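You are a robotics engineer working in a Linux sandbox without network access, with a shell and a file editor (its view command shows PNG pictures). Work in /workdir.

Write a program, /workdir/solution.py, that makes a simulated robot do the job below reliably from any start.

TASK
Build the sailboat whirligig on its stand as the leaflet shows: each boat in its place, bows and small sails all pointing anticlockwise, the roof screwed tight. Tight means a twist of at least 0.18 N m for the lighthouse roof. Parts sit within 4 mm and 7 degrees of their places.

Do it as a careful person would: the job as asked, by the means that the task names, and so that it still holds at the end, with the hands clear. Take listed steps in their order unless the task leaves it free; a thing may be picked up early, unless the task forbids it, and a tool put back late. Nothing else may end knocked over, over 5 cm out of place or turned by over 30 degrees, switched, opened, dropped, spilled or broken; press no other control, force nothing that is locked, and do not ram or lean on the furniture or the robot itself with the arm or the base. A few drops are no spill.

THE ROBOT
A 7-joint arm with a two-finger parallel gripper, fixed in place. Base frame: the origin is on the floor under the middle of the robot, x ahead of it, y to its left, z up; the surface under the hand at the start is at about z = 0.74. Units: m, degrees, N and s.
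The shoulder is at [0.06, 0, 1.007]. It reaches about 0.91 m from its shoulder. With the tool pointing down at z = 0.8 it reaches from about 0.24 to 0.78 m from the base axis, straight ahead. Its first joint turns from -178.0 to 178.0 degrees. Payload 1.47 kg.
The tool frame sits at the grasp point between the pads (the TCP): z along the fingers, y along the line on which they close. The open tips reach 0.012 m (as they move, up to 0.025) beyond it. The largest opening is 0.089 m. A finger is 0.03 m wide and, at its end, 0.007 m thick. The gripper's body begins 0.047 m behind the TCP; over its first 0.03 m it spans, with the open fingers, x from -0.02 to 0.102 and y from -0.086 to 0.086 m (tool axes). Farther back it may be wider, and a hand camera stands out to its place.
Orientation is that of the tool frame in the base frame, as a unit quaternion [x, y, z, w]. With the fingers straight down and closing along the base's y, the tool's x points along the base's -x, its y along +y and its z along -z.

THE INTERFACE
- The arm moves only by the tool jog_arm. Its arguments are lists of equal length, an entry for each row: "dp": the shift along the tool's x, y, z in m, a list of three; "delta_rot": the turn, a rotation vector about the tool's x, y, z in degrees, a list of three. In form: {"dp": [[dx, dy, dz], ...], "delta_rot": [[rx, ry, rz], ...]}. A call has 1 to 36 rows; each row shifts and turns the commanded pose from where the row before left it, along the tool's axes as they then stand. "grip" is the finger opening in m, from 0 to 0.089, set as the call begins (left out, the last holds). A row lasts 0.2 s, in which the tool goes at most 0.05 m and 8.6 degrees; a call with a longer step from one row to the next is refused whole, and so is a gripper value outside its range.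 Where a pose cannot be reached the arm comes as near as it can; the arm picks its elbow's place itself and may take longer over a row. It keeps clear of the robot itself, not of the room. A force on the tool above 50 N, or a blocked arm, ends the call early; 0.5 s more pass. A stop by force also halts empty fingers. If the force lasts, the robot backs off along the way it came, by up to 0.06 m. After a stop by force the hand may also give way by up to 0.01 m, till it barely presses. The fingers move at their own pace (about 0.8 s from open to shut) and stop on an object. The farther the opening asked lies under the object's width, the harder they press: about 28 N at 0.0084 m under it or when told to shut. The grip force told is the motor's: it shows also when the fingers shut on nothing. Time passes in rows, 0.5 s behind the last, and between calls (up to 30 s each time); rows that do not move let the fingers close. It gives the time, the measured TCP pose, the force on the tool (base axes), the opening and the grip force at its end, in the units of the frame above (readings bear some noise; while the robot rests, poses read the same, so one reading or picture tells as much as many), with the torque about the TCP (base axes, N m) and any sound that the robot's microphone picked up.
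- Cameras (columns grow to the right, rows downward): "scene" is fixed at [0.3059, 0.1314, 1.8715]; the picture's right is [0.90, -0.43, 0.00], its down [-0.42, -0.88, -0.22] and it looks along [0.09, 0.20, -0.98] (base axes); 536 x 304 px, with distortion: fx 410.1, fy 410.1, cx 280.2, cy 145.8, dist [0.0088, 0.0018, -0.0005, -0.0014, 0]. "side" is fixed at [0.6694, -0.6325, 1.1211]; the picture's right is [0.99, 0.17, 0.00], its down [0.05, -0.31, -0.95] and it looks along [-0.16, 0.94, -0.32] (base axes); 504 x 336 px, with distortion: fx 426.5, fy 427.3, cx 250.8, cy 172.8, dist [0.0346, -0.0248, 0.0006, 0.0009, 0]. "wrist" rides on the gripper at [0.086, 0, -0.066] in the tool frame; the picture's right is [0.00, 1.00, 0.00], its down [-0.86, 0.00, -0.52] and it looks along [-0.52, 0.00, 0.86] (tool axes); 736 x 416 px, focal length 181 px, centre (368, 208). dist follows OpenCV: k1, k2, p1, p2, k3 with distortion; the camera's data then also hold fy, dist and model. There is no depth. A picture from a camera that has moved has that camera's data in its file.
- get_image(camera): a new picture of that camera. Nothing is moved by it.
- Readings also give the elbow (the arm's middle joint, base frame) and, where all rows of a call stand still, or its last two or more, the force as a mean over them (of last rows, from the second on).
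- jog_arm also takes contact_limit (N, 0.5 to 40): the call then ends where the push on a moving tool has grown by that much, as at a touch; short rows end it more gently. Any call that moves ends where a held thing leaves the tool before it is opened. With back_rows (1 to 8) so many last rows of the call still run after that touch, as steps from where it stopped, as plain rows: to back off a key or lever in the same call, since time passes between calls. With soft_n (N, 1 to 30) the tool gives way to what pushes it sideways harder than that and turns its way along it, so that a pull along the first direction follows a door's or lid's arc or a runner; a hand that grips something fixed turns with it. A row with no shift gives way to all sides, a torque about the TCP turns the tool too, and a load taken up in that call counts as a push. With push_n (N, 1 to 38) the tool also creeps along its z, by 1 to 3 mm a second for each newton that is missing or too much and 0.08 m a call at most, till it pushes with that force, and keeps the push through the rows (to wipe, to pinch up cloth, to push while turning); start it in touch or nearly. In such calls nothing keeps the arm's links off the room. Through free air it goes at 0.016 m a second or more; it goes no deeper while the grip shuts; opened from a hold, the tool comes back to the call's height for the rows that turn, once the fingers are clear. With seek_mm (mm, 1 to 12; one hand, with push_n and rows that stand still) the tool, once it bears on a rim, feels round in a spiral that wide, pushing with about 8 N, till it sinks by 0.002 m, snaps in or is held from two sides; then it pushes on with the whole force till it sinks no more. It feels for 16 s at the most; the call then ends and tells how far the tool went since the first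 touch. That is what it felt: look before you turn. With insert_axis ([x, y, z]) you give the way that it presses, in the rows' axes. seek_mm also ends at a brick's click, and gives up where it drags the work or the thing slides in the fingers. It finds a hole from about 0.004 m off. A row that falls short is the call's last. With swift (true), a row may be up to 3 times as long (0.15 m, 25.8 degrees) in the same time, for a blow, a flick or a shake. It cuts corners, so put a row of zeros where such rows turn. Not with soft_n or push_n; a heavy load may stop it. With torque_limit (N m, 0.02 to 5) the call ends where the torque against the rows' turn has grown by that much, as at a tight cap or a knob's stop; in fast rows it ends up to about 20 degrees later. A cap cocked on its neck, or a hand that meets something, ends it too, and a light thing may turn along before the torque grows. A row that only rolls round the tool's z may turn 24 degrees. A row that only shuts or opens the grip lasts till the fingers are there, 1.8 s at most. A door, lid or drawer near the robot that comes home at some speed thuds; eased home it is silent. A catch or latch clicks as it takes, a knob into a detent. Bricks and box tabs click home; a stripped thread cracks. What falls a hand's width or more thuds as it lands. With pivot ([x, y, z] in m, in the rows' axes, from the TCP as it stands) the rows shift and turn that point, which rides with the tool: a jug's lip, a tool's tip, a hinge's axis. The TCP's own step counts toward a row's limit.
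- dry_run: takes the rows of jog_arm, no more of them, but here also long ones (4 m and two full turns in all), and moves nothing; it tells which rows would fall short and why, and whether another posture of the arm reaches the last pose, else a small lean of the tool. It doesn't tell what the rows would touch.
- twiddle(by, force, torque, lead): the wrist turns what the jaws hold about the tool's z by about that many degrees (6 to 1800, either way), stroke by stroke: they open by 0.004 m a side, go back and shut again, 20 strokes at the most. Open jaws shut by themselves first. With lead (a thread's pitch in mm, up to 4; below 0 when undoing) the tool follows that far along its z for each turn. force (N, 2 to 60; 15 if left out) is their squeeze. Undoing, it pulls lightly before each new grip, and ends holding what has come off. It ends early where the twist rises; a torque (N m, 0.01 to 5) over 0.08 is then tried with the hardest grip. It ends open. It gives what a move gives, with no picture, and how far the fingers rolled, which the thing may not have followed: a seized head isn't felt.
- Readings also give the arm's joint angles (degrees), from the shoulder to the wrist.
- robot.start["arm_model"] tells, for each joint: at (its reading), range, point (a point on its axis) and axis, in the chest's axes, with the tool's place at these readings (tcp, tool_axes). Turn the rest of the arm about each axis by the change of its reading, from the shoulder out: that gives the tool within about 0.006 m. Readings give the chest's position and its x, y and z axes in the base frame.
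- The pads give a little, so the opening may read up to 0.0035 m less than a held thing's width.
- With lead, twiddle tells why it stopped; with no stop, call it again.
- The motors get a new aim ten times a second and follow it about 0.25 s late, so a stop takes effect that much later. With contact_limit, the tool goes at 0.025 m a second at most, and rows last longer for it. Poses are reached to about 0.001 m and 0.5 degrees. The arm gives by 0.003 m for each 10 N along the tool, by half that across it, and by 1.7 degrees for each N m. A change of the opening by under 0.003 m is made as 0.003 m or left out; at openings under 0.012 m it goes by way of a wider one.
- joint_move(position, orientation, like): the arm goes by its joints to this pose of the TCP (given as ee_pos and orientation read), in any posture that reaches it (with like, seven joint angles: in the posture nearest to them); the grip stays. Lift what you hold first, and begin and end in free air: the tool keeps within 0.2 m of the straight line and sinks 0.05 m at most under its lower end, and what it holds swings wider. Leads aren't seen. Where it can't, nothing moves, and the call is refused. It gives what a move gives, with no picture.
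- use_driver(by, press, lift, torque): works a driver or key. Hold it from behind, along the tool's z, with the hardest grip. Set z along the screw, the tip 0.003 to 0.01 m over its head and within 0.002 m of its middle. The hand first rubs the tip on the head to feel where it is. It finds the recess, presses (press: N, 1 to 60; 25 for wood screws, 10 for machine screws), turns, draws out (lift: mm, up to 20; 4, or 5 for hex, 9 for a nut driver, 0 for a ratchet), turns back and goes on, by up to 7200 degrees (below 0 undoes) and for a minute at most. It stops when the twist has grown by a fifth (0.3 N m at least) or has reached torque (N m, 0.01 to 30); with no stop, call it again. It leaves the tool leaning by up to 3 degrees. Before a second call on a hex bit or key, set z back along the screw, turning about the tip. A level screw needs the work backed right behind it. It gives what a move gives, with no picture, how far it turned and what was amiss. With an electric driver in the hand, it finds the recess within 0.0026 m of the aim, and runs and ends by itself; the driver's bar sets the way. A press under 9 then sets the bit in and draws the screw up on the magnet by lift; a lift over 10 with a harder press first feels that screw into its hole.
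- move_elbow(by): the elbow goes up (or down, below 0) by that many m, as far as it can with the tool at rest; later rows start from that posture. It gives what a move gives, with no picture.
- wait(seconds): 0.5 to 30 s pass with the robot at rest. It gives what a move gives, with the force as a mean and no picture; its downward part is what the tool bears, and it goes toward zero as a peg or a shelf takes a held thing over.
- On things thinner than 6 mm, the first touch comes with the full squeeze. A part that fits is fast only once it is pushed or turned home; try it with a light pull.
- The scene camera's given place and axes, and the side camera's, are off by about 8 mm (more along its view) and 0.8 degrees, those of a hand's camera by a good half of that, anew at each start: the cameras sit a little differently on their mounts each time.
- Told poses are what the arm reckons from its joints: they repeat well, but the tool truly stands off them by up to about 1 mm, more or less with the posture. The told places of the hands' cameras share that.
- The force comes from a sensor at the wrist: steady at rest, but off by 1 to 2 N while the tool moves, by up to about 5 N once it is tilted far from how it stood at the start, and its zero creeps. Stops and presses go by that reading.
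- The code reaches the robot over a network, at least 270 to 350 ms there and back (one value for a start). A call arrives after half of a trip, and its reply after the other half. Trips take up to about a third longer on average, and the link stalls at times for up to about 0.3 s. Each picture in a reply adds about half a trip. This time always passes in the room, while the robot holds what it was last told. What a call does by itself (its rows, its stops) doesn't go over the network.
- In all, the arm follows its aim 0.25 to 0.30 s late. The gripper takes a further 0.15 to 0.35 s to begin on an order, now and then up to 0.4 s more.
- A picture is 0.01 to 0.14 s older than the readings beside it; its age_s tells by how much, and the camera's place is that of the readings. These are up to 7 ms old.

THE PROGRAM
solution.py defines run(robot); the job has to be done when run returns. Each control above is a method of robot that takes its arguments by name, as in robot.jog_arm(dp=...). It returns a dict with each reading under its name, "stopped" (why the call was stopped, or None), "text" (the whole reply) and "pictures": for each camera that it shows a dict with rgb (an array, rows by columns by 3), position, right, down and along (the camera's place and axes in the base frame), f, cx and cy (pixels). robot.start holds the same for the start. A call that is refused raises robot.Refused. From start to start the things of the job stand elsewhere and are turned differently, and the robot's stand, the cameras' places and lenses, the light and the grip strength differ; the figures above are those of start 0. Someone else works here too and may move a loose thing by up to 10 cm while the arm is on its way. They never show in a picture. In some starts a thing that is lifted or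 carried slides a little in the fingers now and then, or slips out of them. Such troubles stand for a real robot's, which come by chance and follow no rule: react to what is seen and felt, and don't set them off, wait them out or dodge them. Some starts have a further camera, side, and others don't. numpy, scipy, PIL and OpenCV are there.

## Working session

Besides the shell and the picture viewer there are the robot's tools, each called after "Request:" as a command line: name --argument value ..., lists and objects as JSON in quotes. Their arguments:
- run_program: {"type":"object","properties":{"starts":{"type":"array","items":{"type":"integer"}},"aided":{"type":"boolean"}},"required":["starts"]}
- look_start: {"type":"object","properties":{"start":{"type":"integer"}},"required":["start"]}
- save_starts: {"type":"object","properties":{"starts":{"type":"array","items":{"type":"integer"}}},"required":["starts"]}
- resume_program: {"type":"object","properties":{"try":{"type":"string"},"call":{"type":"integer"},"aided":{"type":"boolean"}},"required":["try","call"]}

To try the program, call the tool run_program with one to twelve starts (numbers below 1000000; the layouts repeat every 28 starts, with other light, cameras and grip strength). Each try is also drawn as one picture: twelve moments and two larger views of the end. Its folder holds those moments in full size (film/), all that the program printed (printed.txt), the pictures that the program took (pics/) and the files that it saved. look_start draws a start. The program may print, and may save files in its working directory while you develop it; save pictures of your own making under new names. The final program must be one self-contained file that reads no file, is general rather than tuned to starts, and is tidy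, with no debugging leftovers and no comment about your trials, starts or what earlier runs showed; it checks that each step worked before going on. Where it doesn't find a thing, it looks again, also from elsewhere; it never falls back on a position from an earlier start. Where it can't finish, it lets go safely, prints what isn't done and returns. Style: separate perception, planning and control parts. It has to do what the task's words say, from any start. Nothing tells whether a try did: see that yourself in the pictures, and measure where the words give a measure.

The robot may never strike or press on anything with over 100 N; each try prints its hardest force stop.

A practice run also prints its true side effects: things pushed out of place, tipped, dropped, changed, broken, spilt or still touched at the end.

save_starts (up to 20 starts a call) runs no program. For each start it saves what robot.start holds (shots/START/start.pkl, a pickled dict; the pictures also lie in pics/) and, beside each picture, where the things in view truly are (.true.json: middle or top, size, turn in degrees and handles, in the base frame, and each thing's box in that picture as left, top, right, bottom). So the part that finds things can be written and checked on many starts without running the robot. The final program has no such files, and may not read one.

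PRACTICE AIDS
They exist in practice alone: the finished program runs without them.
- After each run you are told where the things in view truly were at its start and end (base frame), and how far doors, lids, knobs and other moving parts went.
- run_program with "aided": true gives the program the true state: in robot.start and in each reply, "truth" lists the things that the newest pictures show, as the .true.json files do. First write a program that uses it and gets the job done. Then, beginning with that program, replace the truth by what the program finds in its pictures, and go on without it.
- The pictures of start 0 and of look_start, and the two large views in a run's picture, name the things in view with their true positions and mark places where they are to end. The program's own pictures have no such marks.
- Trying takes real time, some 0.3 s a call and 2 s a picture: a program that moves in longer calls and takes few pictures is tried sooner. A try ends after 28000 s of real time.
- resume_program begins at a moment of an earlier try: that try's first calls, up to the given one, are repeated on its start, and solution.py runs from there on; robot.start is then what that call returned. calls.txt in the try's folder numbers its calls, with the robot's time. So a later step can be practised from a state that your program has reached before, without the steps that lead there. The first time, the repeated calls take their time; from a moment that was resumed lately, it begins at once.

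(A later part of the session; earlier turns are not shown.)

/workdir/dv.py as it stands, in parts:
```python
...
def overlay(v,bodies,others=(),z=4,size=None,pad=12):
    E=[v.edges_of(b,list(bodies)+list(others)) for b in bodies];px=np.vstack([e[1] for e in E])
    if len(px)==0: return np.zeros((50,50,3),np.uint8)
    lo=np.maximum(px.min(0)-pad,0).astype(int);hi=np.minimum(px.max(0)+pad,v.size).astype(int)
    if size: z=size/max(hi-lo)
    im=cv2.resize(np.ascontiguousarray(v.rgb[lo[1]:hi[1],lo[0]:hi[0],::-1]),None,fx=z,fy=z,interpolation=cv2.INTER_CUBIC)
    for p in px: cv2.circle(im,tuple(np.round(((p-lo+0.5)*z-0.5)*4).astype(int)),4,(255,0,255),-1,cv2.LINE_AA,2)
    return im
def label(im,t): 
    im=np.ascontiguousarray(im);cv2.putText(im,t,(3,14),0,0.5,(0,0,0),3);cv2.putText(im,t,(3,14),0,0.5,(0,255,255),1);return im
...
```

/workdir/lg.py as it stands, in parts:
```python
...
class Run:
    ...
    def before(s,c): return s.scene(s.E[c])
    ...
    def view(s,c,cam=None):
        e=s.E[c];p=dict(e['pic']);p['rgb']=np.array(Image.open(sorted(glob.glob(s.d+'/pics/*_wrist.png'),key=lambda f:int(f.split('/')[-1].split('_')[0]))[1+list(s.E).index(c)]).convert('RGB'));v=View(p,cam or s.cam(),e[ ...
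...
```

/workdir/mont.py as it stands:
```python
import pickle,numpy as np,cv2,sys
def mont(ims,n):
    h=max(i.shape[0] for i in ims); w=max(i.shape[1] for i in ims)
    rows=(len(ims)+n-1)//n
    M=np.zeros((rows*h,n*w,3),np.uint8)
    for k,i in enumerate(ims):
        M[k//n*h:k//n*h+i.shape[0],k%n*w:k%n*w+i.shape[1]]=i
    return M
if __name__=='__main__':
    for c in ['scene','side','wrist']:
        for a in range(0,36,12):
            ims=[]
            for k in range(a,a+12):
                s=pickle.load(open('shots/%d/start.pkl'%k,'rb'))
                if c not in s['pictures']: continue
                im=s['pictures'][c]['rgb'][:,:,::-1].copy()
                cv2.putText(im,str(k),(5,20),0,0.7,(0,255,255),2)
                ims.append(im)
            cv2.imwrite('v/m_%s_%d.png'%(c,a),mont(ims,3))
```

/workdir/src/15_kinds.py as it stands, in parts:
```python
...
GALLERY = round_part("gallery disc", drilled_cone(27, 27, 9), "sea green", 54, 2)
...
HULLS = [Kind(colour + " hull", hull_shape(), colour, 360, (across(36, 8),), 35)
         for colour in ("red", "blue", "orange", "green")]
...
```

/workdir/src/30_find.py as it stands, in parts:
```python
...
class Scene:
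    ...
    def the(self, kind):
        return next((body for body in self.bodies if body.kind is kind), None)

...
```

```bash
cd /workdir && cat rec.py lg.py dv.py build.py; ls runs | tail -20
```

```text
# ---- development recorder
import pickle as _pk, time as _time, traceback as _tb
np.set_printoptions(suppress=True, precision=3, linewidth=200)
_JOINTS = [None] + RACK_JOINTS + ROD_JOINTS + [ROOF_JOINT] + HULL_JOINTS + SAIL_JOINTS; _OUT = open('trace.txt', 'w'); _TRUE = {}
_LOG = []; _B = []; _N = [0, 0.0]; _LAST = {}
def _snap():
    s = _B[0].scene
    return dict(bodies=[(b.kind.name, b.pose.copy(), b.held, _JOINTS.index(b.joint)) for b in s.bodies], error=_B[0].arm.camera.error.copy(), grey=_B[0].arm.camera.grey.copy(), table=s.table, clutter=s.clutter, seen=s.held_as_seen)
def _say(*a): _print('%4d %6.1f' % tuple(_N), *a, file=_OUT, flush=True)
import builtins; _print = builtins.print
def _tell(*a): _say(*a); _print('%4d' % _N[0], *a)
def _truth(T):
    for t in T or ():
        c = np.array(t['centre']); n = t['name']
        if 'sail' in n: continue
        if n in _TRUE and np.linalg.norm(c - _TRUE[n][0]) > 0.004 and not any(n.split()[0] == k.split()[0] and n.split()[-1] == k.split()[-1] for k in _TRUE[n][2] | _HANDLED): _tell('MOVED', n, _TRUE[n][0], c, _TRUE[n][1], t['yaw'], t['tilt'])
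        _TRUE[n] = c, t['yaw'], set()
    h = _B[0].scene.held
    if h:
        p = apply(_B[0].arm.tool @ h.pose, h.shape.middle); near = min(T or [], key=lambda t: np.linalg.norm(t['centre'] - p), default=None)
        if near and np.linalg.norm(near['centre'] - p) < 0.05: _say('   true held', near['name'], ((near['centre'] - p) @ _B[0].arm.tool[:3, :3] / MM).round(1), near['tilt'])
_HANDLED = set()
class _Robot:
    def __init__(s, r): s._r = r; s.start = r.start; s.Refused = r.Refused
    def __getattr__(s, n):
        def call(**kw):
            if _B[0].scene.held: _HANDLED.add(_B[0].scene.held.kind.name)
            rep = getattr(s._r, n)(**kw); _N[0] += 1; _N[1] = rep.get('time_s', _N[1])
            if n == 'get_image':
                _truth(rep.get('truth'))
                _LOG.append(dict(call=_N[0], opening=_B[0].arm.opening, stack=[f.name for f in _tb.extract_stack() if f.name[0] != '_' and f.name not in ('call', 'look', 'wrapped', 'run', '<module>')][-4:], truth=rep.get('truth'), pic={k: v for k, v in rep['pictures'][kw['camera']].items() if k != 'rgb'}, **_snap()))
            else:
                _LAST.update(rep)
                st = rep.get('stopped')
                if st and 'as much as was asked' not in st and n != 'twiddle': _tell('STOP', n, st)
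                if n != 'jog_arm' or (st and 'as much as was asked' not in st): _say('  .', n, st, np.round(rep['joint angles']).astype(int), rep['gripper_width'], rep['ee_pos'])
                extra = [l for l in rep['text'].split('\n') if l.split(':')[0] not in ('time_s', 'ee_pos', 'orientation', 'force', 'ft_torque', 'gripper_width', 'grasp_force', 'joint angles', 'elbow', 'chest position', 'chest axes', 'fingers rolled', 'strokes') and not l.startswith(('stopped', 'mean force', 'joints allow'))]
                if extra and n != 'move_elbow': _say('  !', extra)
            return rep
        return call
def _trace(cls, name, after):
    f = getattr(cls, name)
    def wrapped(self, *a, **k):
        before = {b: b.pose for b in _B[0].scene.bodies}
        r = f(self, *a, **k); after(self, a, r, before); return r
    setattr(cls, name, wrapped)
def _d(p, q): return '%s %s' % (((q - p)[:3, 3] / MM).round(1), np.degrees(Rotation.from_matrix(q[:3, :3] @ p[:3, :3].T).as_rotvec()).round(1))
_trace(Scene, 'sight', lambda s, a, r, B: len(a[1]) == 1 and _say(' sight', a[0].kind.name, r, _d(B[a[0]], a[0].pose), '%.2f %.2f' % (support(a[0], a[1], s.bodies), colour_match(a[0], a[1], s.bodies))))
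def _close(s, a, r, B):
    _say(' closely', a[0].kind.name, None if r is None else _d(a[0].pose, r) + ' %.2f' % support(Body(a[0].kind, r), a[1], s.without(a[0])))
_trace(Scene, 'sight_closely', _close)
_trace(Scene, 'sight_mounted', lambda s, a, r, B: _say(' mounted', a[0].kind.name, r if r is None else round(r / MM, 1), 'yaw %.1f' % heading(s.the(STAND).pose)))
_trace(Scene, 'seize', lambda s, a, r, B: _say(' seize', a[0].kind.name, r, 'off', _d(inverse(a[2]), inverse(a[1].tool) @ B[a[0]]), 'bias', _d(a[0].pose, s.held_as_seen), 'w', _B[0].arm.opening, 'tilt %.0f' % (180 - tilt_of(a[1].tool)), np.round(_B[0].arm.angles).astype(int)))
def _held(s, a, r, B):
    m, p = s.pose_in_hand([s.held_as_seen], a[0]); (_tell if has_moved(B[s.held], s.held.pose, 1.5 * MM, 1.5) else _say)(' held', r, _d(B[s.held], s.held.pose), 'free', _d(s.held_as_seen, p), '%.2f' % m, np.round(_B[0].arm.angles).astype(int))
_trace(Scene, 'sight_held', _held)
_trace(Planner, 'in_the_way', lambda s, a, r, B: _say('in the way', [k.name for k in r], 'yaw', heading(s.scene.the(STAND).pose)))
_trace(Builder, 'calibrate', lambda s, a, r, B: _say('cal', np.degrees(s.arm.camera.error[:3]), s.arm.camera.error[3:] / MM, [k.name for k in s.scene.missing()]))
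_trace(Builder, 'set_down', lambda s, a, r, B: _say('set down'))
_fe = Arm.feel; _TAPS = []
def _feel(self, *a, **k):
    r = _fe(self, *a, **k); _TAPS.append(self.tool[2, 3]); return r
Arm.feel = _feel
_wd = Arm.work_down
def _work_down(self, height):
    _TAPS.clear(); _wd(self, height); _say(' down taps', len(_TAPS), ((np.array(_TAPS) - height) / MM).round(1), 'F', _LAST['force'])
Arm.work_down = _work_down
def print(*a, **k): _print(*a, **k) if k else _tell(*a)
_lg = Builder.let_go
def _let_go(self, pose, joint=None):
    _say(' let go', _d(pose, self.arm.tool @ self.scene.held.pose) if self.scene.held.kind.symmetry == 360 else (((self.arm.tool @ self.scene.held.pose) - pose)[:3, 3] / MM).round(1), 'F', _LAST['force']); _lg(self, pose, joint)
Builder.let_go = _let_go
_init = Builder.__init__
def _init2(self, robot): _B.append(self); _init(self, robot)
Builder.__init__ = _init2
_run = run
def run(robot):
    t0 = _time.time()
    try: _run(_Robot(robot))
    except Exception: _say(_tb.format_exc()); _print(_tb.format_exc()[-120:])
    _LOG.append(dict(call=_N[0], **_snap())); _pk.dump(_LOG, open('log.pkl', 'wb')); _say('END cpu %.0f real %.0f' % (_time.process_time(), _time.time() - t0))
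from dv import *
import json,sys,os
from PIL import Image
ALL={k.name:k for k in Scene.SEARCH_ORDER+[SAIL]}
JOINTS=[None]+RACK_JOINTS+ROD_JOINTS+[ROOF_JOINT]+HULL_JOINTS+SAIL_JOINTS
def rundir(r): return sorted(glob.glob('/workdir/runs/%s*'%r))[-1] if not os.path.isdir('/workdir/runs/'+r) else '/workdir/runs/'+r
class Run:
    def __init__(s,r):
        s.d=rundir(r);s.L=pickle.load(open(s.d+'/log.pkl','rb'));s.k=int(s.d.split('start')[1].split('_')[0]);s.E={e['call']:e for e in s.L if 'pic' in e}
    def scene(s,e):
        S=Scene();S.table=e['table'];S.clutter=e['clutter'];S.held_as_seen=e['seen']
        for n,p,h,m in e['bodies']:
            S.bodies.append(Body(ALL[n],p,h,JOINTS[m]))
        return S
    def after(s,c): return s.scene(next(e for e in s.L if e['call']>c or 'pic' not in e))
    def before(s,c): return s.scene(s.E[c])
    def cam(s,e=None):
        e=e or s.L[-1];c=HandCamera();c.error=e['error'].copy();c.correction=twist(c.error);c.grey=e['grey'];return c
    def view(s,c,cam=None):
        e=s.E[c];p=dict(e['pic']);p['rgb']=np.array(Image.open(sorted(glob.glob(s.d+'/pics/*_wrist.png'),key=lambda f:int(f.split('/')[-1].split('_')[0]))[1+list(s.E).index(c)]).convert('RGB'));v=View(p,cam or s.cam(),e['opening']);v.rgb=p['rgb'];return v
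    def ls(s):
        for c,e in s.E.items(): print(c,'/'.join(e['stack']),[n for n,p,h,m in e['bodies'] if h])
import glob,pickle,cv2,numpy as np
for f in sorted(glob.glob('/workdir/src/*.py')): exec(compile(open(f).read(),f,'exec'))
from mont import mont
def load(run): return pickle.load(open(glob.glob('/workdir/runs/%s*/log.pkl'%run)[0],'rb'))
def mkviews(L,cam): 
    V=[]
    for p in L:
        v=View(p,cam,p['reading']['gripper_width']);v.rgb=p['rgb'];v.tag=p['tag'];V.append(v)
    return V
def overlay(v,bodies,others=(),z=4,size=None,pad=12):
    E=[v.edges_of(b,list(bodies)+list(others)) for b in bodies];px=np.vstack([e[1] for e in E])
    if len(px)==0: return np.zeros((50,50,3),np.uint8)
    lo=np.maximum(px.min(0)-pad,0).astype(int);hi=np.minimum(px.max(0)+pad,v.size).astype(int)
    if size: z=size/max(hi-lo)
    im=cv2.resize(np.ascontiguousarray(v.rgb[lo[1]:hi[1],lo[0]:hi[0],::-1]),None,fx=z,fy=z,interpolation=cv2.INTER_CUBIC)
    for p in px: cv2.circle(im,tuple(np.round(((p-lo+0.5)*z-0.5)*4).astype(int)),4,(255,0,255),-1,cv2.LINE_AA,2)
    return im
def label(im,t): 
    im=np.ascontiguousarray(im);cv2.putText(im,t,(3,14),0,0.5,(0,0,0),3);cv2.putText(im,t,(3,14),0,0.5,(0,255,255),1);return im
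np.set_printoptions(suppress=True,precision=4,linewidth=200)
def rectify(v,T,x0,x1,y0,y1,res=0.15,grid=10):
    X,Y=np.meshgrid(np.arange(x0,x1,res),np.arange(y1,y0,-res));P=apply(T,np.stack([X,Y,0*X],-1)*MM)
    px=v.project(P).astype(np.float32);im=cv2.remap(np.ascontiguousarray(v.rgb[:,:,::-1]),px[...,0],px[...,1],cv2.INTER_CUBIC)
    for x in range(int(np.ceil(x0/grid))*grid,int(x1),grid):
        for y in range(int(np.ceil(y0/grid))*grid,int(y1),grid): cv2.drawMarker(im,(int(round((x-x0)/res)),int(round((y1-y)/res))),(0,0,255) if x and y else (255,0,0),0,7,1)
    return im
import sys,glob
parts=sorted(glob.glob('/workdir/src/*.py'))
extra=sys.argv[1:]
open('/workdir/solution.py','w').write(''.join(open(f).read() for f in parts+extra))
014_start3
015_start22
016_start0
016_start11
016_start14
016_start2
016_start20
016_start9
017_start22
018_start22
019_start0
019_start11
019_start14
019_start9
020_start1
020_start2
020_start3
020_start4
020_start5
020_start6
```

```bash
cd /workdir && grep -v "true held" runs/020_start2/trace.txt | awk '$1>=195 && $1<=225 || $1>=440' | cut -c1-200
```

```text
 196  493.1  sight gallery disc False [0. 0. 0.] [0. 0. 0.] 0.63 0.07
 200  499.0  sight gallery disc True [-0.   0.8  0. ] [ 0.  0. -0.] 0.71 0.84
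 203  504.9  sight gallery disc False [0. 0. 0.] [0. 0. 0.] 0.56 0.11
 207  510.5  sight gallery disc True [ 0.2 -0.8  0. ] [0. 0. 0.] 0.80 0.86
 210  516.8  sight gallery disc False [0. 0. 0.] [0. 0. 0.] 0.54 0.02
 211  519.4 Trouble: the gallery disc is seen at another place each time.
 215  529.1   . joint_move None [-48 -30  -2 129  -1  56   0] 0.072 [0.3302, -0.322, 1.1198]
 441 1178.4  sight stand True [-0.   0.3  0. ] [0.  0.  0.1] 0.82 0.64
 441 1178.4  mounted sail 0.3 yaw 19.2
 444 1186.3  sight rack True [-0.8 -0.4 -0. ] [0. 0. 0.] 0.96 0.90
 444 1186.3  closely sail [ 0.3 -0.4  0. ] [ 0.   0.  -0.7] 0.92
 444 1186.3  sight sail True [-0.5 -0.8 -0. ] [ 0.   0.  -0.7] 0.92 0.19
 447 1192.3  sight rack True [-0.  -0.2 -0. ] [ 0.  0. -0.] 0.96 0.86
 447 1192.3  closely sail [-0.  -0.1  0. ] [0.  0.  0.4] 0.89
 447 1192.3  sight sail True [-0.1 -0.3 -0. ] [0.  0.  0.4] 0.89 0.11
 449 1195.5  seize sail True off [0.3 0.1 0.3] [ 0.2  0.1 -0.4] bias [-2.1  0.  -1.3] [ 0.  -2.4  0. ] w 0.0048 tilt 0 [ 40  29 -12  99   8  53 103]
 453 1208.0  sight stand True [ 0. -2.  0.] [ 0.   0.  -0.2] 0.46 0.47
 453 1208.0  closely green hull [-0.2 -0.4  0. ] [0.  0.  0.1] 0.92
 453 1208.0  held True [0.8 0.2 0. ] [0. 0. 0.] free [-0.4  0.2 -0.6] [ 0.  -0.7  0. ] 0.90 [ -7  27 -12  83   6  70 -38]
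 457 1219.0  down taps 2 [12.4  0.3] F [-0.2, -0.1, 0.7]
 457 1219.0  let go [0.7 0.8 0.3] [ 0.3 -0.1  0.4] F [-0.2, -0.1, 0.7]
 461 1224.9  sight stand True [ 0.2 -1.1  0. ] [ 0.   0.  -0.2] 0.45 0.52
 461 1224.9  mounted sail -1.0 yaw 18.5
 464 1234.7  sight rack True [-0.3  0.2  0. ] [0. 0. 0.] 0.94 0.91
 464 1234.7  closely sail [0.1 0.2 0. ] [0.  0.  0.7] 0.87
 464 1234.7  sight sail True [-0.2  0.4 -0. ] [0.  0.  0.7] 0.87 0.35
 467 1240.8  sight rack True [0.  0.1 0. ] [0. 0. 0.] 0.94 0.81
 467 1240.8  closely sail [-0.4  0.8  0. ] [ 0.   0.  -0.4] 0.81
 467 1240.8  sight sail True [-0.4  0.9 -0. ] [ 0.   0.  -0.4] 0.81 0.33
 469 1243.8  seize sail True off [ 1.4 -0.7 -0.5] [0.1 0.1 0.3] bias [-0.5  0.2  1.3] [-0.   1.1  0. ] w 0.0048 tilt 0 [ 20   6  16 131  -3  43 -65]
 472 1251.4  sight stand True [ 0.1 -0.3  0. ] [ 0.   0.  -0.1] 0.32 0.47
 472 1251.4  closely blue hull None
 472 1251.4 Trouble: the blue hull isn't where it was.
 475 1261.1  sight rack True [ 0.5 -0.2  0. ] [0. 0. 0.] 0.93 0.93
 475 1261.1  closely rack [-0. -0.  0.] [ 0.  0. -0.] 0.93
 475 1261.1  held True [-0.8  0.3  0. ] [0. 0. 0.] free [ 0.  0. -0.] [ 0.  -0.1 -0. ] 0.87 [ 17   6  14 124  -2  50 -70]
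 477 1267.8  down taps 1 [0.4] F [-0.1, 0.0, 0.2]
 477 1267.8  let go [-0.  -0.   0.4] [-0.2 -0.2  0.2] F [-0.1, 0.0, 0.2]
 482 1282.2   . joint_move None [-49 -31  -1 129  -1  56   0] 0.0148 [0.3306, -0.3213, 1.1201]
 495 1310.0   . move_elbow None [ 60  24  33  79 -17  55   9] 0.0883 [0.1191, 0.677, 1.0817]
 510 1348.4  sight rack True [-0.4  0.1  0. ] [ 0.   0.  -0.1] 0.93 0.91
 510 1348.4  closely sail [-0.  -0.2  0. ] [-0.  -0.  -0.4] 0.85
 510 1348.4  sight sail True [-0.4  0.  -0. ] [-0.  -0.  -0.4] 0.85 0.37
 513 1354.3  sight rack True [-0.2 -0.1  0. ] [0.  0.  0.1] 0.93 0.87
 513 1354.3  closely sail [-0. -0. -0.] [-0.  -0.   0.1] 0.77
 513 1354.3  sight sail True [-0.2 -0.2 -0. ] [-0.  -0.   0.1] 0.77 0.28
 515 1357.4  seize sail True off [-0.7 -0.3 -0.3] [-0.1  0.1 -0.1] bias [0.4 0.2 1.1] [-0.   0.9  0. ] w 0.0048 tilt 0 [ 14   7  22 131  -4  43 -64]
 518 1365.8  sight stand False [0. 0. 0.] [ 0.  0. -0.] 0.33 0.47
 518 1365.8  closely blue hull None
 518 1365.8 Trouble: the blue hull isn't where it was.
 521 1375.5  sight rack True [ 0.6 -0.1  0. ] [ 0.   0.  -0.1] 0.95 0.94
 521 1375.5  closely rack [-0. -0.  0.] [ 0.  0. -0.] 0.96
 521 1375.5  held True [-0.5  0.3  0. ] [0. 0. 0.] free [-0.3  0.1  0.2] [-0.  -0.1  0. ] 0.88 [ 12   6  19 124  -3  50 -69]
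 523 1382.5  down taps 1 [0.5] F [0.0, 0.2, 0.3]
 523 1382.5  let go [ 0.5 -0.4  0.5] [-0.1 -0.  -0. ] F [0.0, 0.2, 0.3]
 528 1396.5   . joint_move None [-48 -30  -1 129  -1  56   0] 0.0148 [0.3303, -0.3208, 1.1199]
 541 1424.4   . move_elbow None [ 59  24  34  79 -18  56  10] 0.0876 [0.1189, 0.6767, 1.0803]
 556 1462.7  sight rack True [0.1 0.1 0. ] [ 0.  0. -0.] 0.92 0.91
 556 1462.7  closely sail [ 0.1 -0.4  0. ] [-0.   0.  -0.4] 0.86
 556 1462.7  sight sail True [ 0.2 -0.1 -0. ] [-0.   0.  -0.5] 0.86 0.39
 559 1468.7  sight rack True [0.  0.3 0. ] [0.  0.  0.1] 0.88 0.87
 559 1468.7  closely sail [0.2 0.2 0. ] [-0.  -0.   0.4] 0.83
 559 1468.7  sight sail True [ 0.2  0.4 -0. ] [-0.  -0.   0.5] 0.83 0.31
 561 1471.7  seize sail True off [ 0.5  0.1 -0.2] [-0.1 -0.  -0.6] bias [0.4 0.  1.4] [ 0.   1.2 -0. ] w 0.0052 tilt 0 [ 13   7  22 131  -4  43 -64]
 564 1480.0  sight stand False [0. 0. 0.] [ 0.  0. -0.] 0.33 0.49
 564 1480.0  closely blue hull None
 564 1480.0 Trouble: the blue hull isn't where it was.
 567 1489.9  sight rack True [-0.2 -0.2  0. ] [ 0.  0. -0.] 0.96 0.94
 567 1489.9  closely rack [-0. -0.  0.] [ 0.  0. -0.] 0.96
 567 1489.9  held True [-0.3  0.3  0. ] [ 0.  0. -0.] free [-0.2  0.2  0.2] [-0. -0. -0.] 0.86 [ 12   6  19 124  -2  50 -70]
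 569 1496.4  down taps 1 [0.4] F [0.3, 0.0, 0.7]
 569 1496.4  let go [-0.3 -0.1  0.4] [-0.2  0.1  0. ] F [0.3, 0.0, 0.7]
 574 1510.6   . joint_move None [-48 -30  -1 129  -1  56   1] 0.0148 [0.3303, -0.3211, 1.1198]
 587 1538.4   . move_elbow None [ 58  25  35  79 -18  56  10] 0.0883 [0.1181, 0.6777, 1.0804]
 602 1576.8  sight rack True [-0.2 -0.1  0. ] [ 0.  0. -0.] 0.93 0.90
 602 1576.8  closely sail [-0.   0.4  0. ] [-0.  -0.   0.2] 0.87
 602 1576.8  sight sail True [-0.2  0.3 -0. ] [-0.  -0.   0.2] 0.87 0.38
 605 1582.7  sight rack True [-0.2  0.2  0. ] [ 0.  0. -0.] 0.95 0.86
 605 1582.7  closely sail [ 0.1 -0.5 -0. ] [-0. -0.  0.] 0.80
 605 1582.7  sight sail True [-0.1 -0.2 -0. ] [-0. -0.  0.] 0.80 0.32
 607 1585.7  seize sail True off [-1.   0.   0.3] [ 0.  -0.3 -0.3] bias [0.2 0.2 0.1] [ 0.   0.4 -0. ] w 0.0048 tilt 0 [ 13   6  23 131  -3  43 -64]
 610 1594.4  sight stand False [0. 0. 0.] [ 0.  0. -0.] 0.30 0.49
 610 1594.4  closely blue hull None
 610 1594.4 Trouble: the blue hull isn't where it was.
 610 1594.4 Traceback (most recent call last):
  File "solution.py", line 1767, in run
    try: _run(_Robot(robot))
         ~~~~^^^^^^^^^^^^^^^
  File "solution.py", line 1686, in run
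    Builder(robot).build()
    ~~~~~~~~~~~~~~~~~~~~^^
  File "solution.py", line 1681, in build
    self.attempt(self.mount_sail)
    ~~~~~~~~~~~~^^^^^^^^^^^^^^^^^
  File "solution.py", line 1621, in attempt
    raise Trouble("the same step failed several times")
<run_path>.Trouble: the same step failed several times
 610 1594.4 END cpu 172 real 1168
```

```bash
cd /workdir && awk '$1>=265' runs/020_start6/trace.txt | cut -c1-220
```

```text
 268  796.2  sight stand True [-0.  -0.1  0. ] [0. 0. 0.] 0.68 0.59
 268  796.2  mounted green hull -0.7 yaw 27.9
 271  812.1  sight rack True [-1.3 -0.8 -0. ] [0.  0.  0.1] 0.51 0.88
 271  812.1  closely sail [0.3 0.1 0. ] [0.  0.  0.5] 0.87
 271  812.1  sight sail True [-1.1 -0.6 -0. ] [0.  0.  0.6] 0.87 0.87
 274  818.7  sight rack True [ 0.2 -0.1  0. ] [0.  0.  0.2] 0.57 0.95
 274  818.7  closely sail [0.1 0.  0. ] [0.  0.  0.5] 0.87
 274  818.7  sight sail True [0.1 0.2 0. ] [0.  0.  0.7] 0.87 0.87
 276  822.2  seize sail True off [-0.8  0.6 -0.3] [ 0.1 -0.  -0.7] bias [0.3 0.  0. ] [-0.   0.2 -0. ] w 0.026 tilt 10 [ 29  57  15  48 -15  66  13]
 279  833.4    true held wooden sail [ 0.7 -1.7 -6.6] 2
 279  833.4  sight stand True [-0.3  0.3  0. ] [ 0.   0.  -0.4] 0.60 0.79
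 279  833.4  closely orange hull [-0.3  0.4  0. ] [ 0.  -0.  -0.3] 0.92
 279  833.4  held True [-3.9 -1.6  1.2] [ 0.  -0.4  0. ] free [-1.1 -0.3  1.7] [-0.   0.3 -0. ] 0.55 [ -4 -35 -16 146  -2  61 -45]
 317  896.1  down taps 19 [5.3 5.2 5.4 5.3 5.4 5.2 5.2 5.2 5.3 5.2 5.1 5.3 5.2 5.1 5.1 5.5 5.3 3.8 3.9] F [0.1, 0.5, 0.0]
 317  896.1  let go [ 2.7 -0.   3.8] [0.2 0.1 0. ] F [0.1, 0.5, 0.0]
 321  901.7  sight stand True [0.2 0.5 0. ] [0. 0. 0.] 0.60 0.76
 321  901.7  mounted sail 0.9 yaw 27.6
 324  911.8  sight rack False [0. 0. 0.] [0. 0. 0.] 0.35 0.68
 324  911.8  closely sail [3.3 3.4 0. ] [0.  0.  2.3] 0.78
 324  911.8  sight sail True [3.3 3.4 0. ] [0.  0.  2.3] 0.78 0.34
 327  917.9  sight rack False [0. 0. 0.] [0. 0. 0.] 0.28 0.70
 327  917.9  closely sail [-1.5  3.5  0. ] [0.  0.  0.1] 0.79
 327  917.9  sight sail True [-1.5  3.5  0. ] [0.  0.  0.1] 0.79 0.37
 329  921.0  seize sail True off [ 4.3  0.5 -0.5] [-0.   0.3  0.1] bias [2.4 0.  0.4] [-0.  1.  0.] w 0.0048 tilt 0 [ 29  20   8 112  -4  48 -78]
 331  924.4 STOP jog_arm stopped in row 1: the held thing left the tool; the commanded pose is now the measured one
 331  924.4   . jog_arm stopped in row 1: the held thing left the tool; the commanded pose is now the measured one [ 28  14   9 108  -3  58 -79] 0.0 [0.4837, 0.318, 0.9193]
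 331  924.4 Trouble: stopped in row 1: the held thing left the tool; the commanded pose is now the measured one.
 335  937.4   . joint_move None [-48 -30  -1 129  -1  57   1] 0.0 [0.331, -0.3209, 1.1201]
 348  964.7   . move_elbow None [ 60  24  33  79 -17  55  10] 0.088 [0.1208, 0.6772, 1.0808]
 379 1026.2   . move_elbow None [ 75  32  32  77 -25  42  13] 0.088 [-0.0431, 0.733, 1.06]
 396 1074.4  sight rack False [0. 0. 0.] [0. 0. 0.] 0.43 0.69
 396 1074.4  closely sail None
 396 1074.4  sight sail False [0. 0. 0.] [0. 0. 0.] 0.17 -0.09
 396 1074.4 Trouble: the sail isn't where it was.
 400 1089.1   . joint_move None [-48 -30  -1 129  -1  57   0] 0.0232 [0.329, -0.3223, 1.1197]
 413 1115.5   . move_elbow None [ 60  24  33  80 -18  55  10] 0.0884 [0.1193, 0.6768, 1.0801]
 444 1176.5   . move_elbow None [ 75  32  32  77 -24  41  13] 0.0884 [-0.0424, 0.7325, 1.0592]
 461 1225.0  sight rack False [0. 0. 0.] [0. 0. 0.] 0.48 0.73
 461 1225.0  closely sail None
 461 1225.0  sight sail False [0. 0. 0.] [0. 0. 0.] 0.26 -0.09
 461 1225.0 Trouble: the sail isn't where it was.
 465 1239.8   . joint_move None [-49 -30  -1 129  -1  57   1] 0.0228 [0.3293, -0.3221, 1.1201]
 478 1266.5   . move_elbow None [ 60  24  33  79 -17  56   9] 0.088 [0.1181, 0.6773, 1.0795]
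 509 1327.9   . move_elbow None [ 74  32  33  76 -26  42  14] 0.088 [-0.0433, 0.7331, 1.0592]
 526 1375.9  sight rack False [0. 0. 0.] [0. 0. 0.] 0.46 0.73
 526 1375.9  closely sail None
 526 1375.9  sight sail False [0. 0. 0.] [0. 0. 0.] 0.25 -0.08
 526 1375.9 Trouble: the sail isn't where it was.
 526 1375.9 Traceback (most recent call last):
  File "solution.py", line 1767, in run
    try: _run(_Robot(robot))
         ~~~~^^^^^^^^^^^^^^^
  File "solution.py", line 1686, in run
    Builder(robot).build()
    ~~~~~~~~~~~~~~~~~~~~^^
  File "solution.py", line 1681, in build
    self.attempt(self.mount_sail)
    ~~~~~~~~~~~~^^^^^^^^^^^^^^^^^
  File "solution.py", line 1621, in attempt
    raise Trouble("the same step failed several times")
<run_path>.Trouble: the same step failed several times
 526 1375.9 END cpu 133 real 971
```

```bash
cd /workdir && cat mont.py; cat > q.py <<'E'
from lg import *
R=Run('020_start2')
ims=[]
for c in (196,203,472,518):
    v=R.view(c);S=R.before(c)
    b=S.the(GALLERY) if c<300 else S.the(HULLS[1])
    ims.append(label(v.rgb[:,:,::-1].copy(),str(c)))
    ims.append(label(overlay(v,[b],S.bodies,size=416,pad=30),str(c)))
cv2.imwrite('v/a.png',mont(ims,2))
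E
python3 q.py
```

```text
import pickle,numpy as np,cv2,sys
def mont(ims,n):
    h=max(i.shape[0] for i in ims); w=max(i.shape[1] for i in ims)
    rows=(len(ims)+n-1)//n
    M=np.zeros((rows*h,n*w,3),np.uint8)
    for k,i in enumerate(ims):
        M[k//n*h:k//n*h+i.shape[0],k%n*w:k%n*w+i.shape[1]]=i
    return M
if __name__=='__main__':
    for c in ['scene','side','wrist']:
        for a in range(0,36,12):
            ims=[]
            for k in range(a,a+12):
                s=pickle.load(open('shots/%d/start.pkl'%k,'rb'))
                if c not in s['pictures']: continue
                im=s['pictures'][c]['rgb'][:,:,::-1].copy()
                cv2.putText(im,str(k),(5,20),0,0.7,(0,255,255),2)
                ims.append(im)
            cv2.imwrite('v/m_%s_%d.png'%(c,a),mont(ims,3))
```

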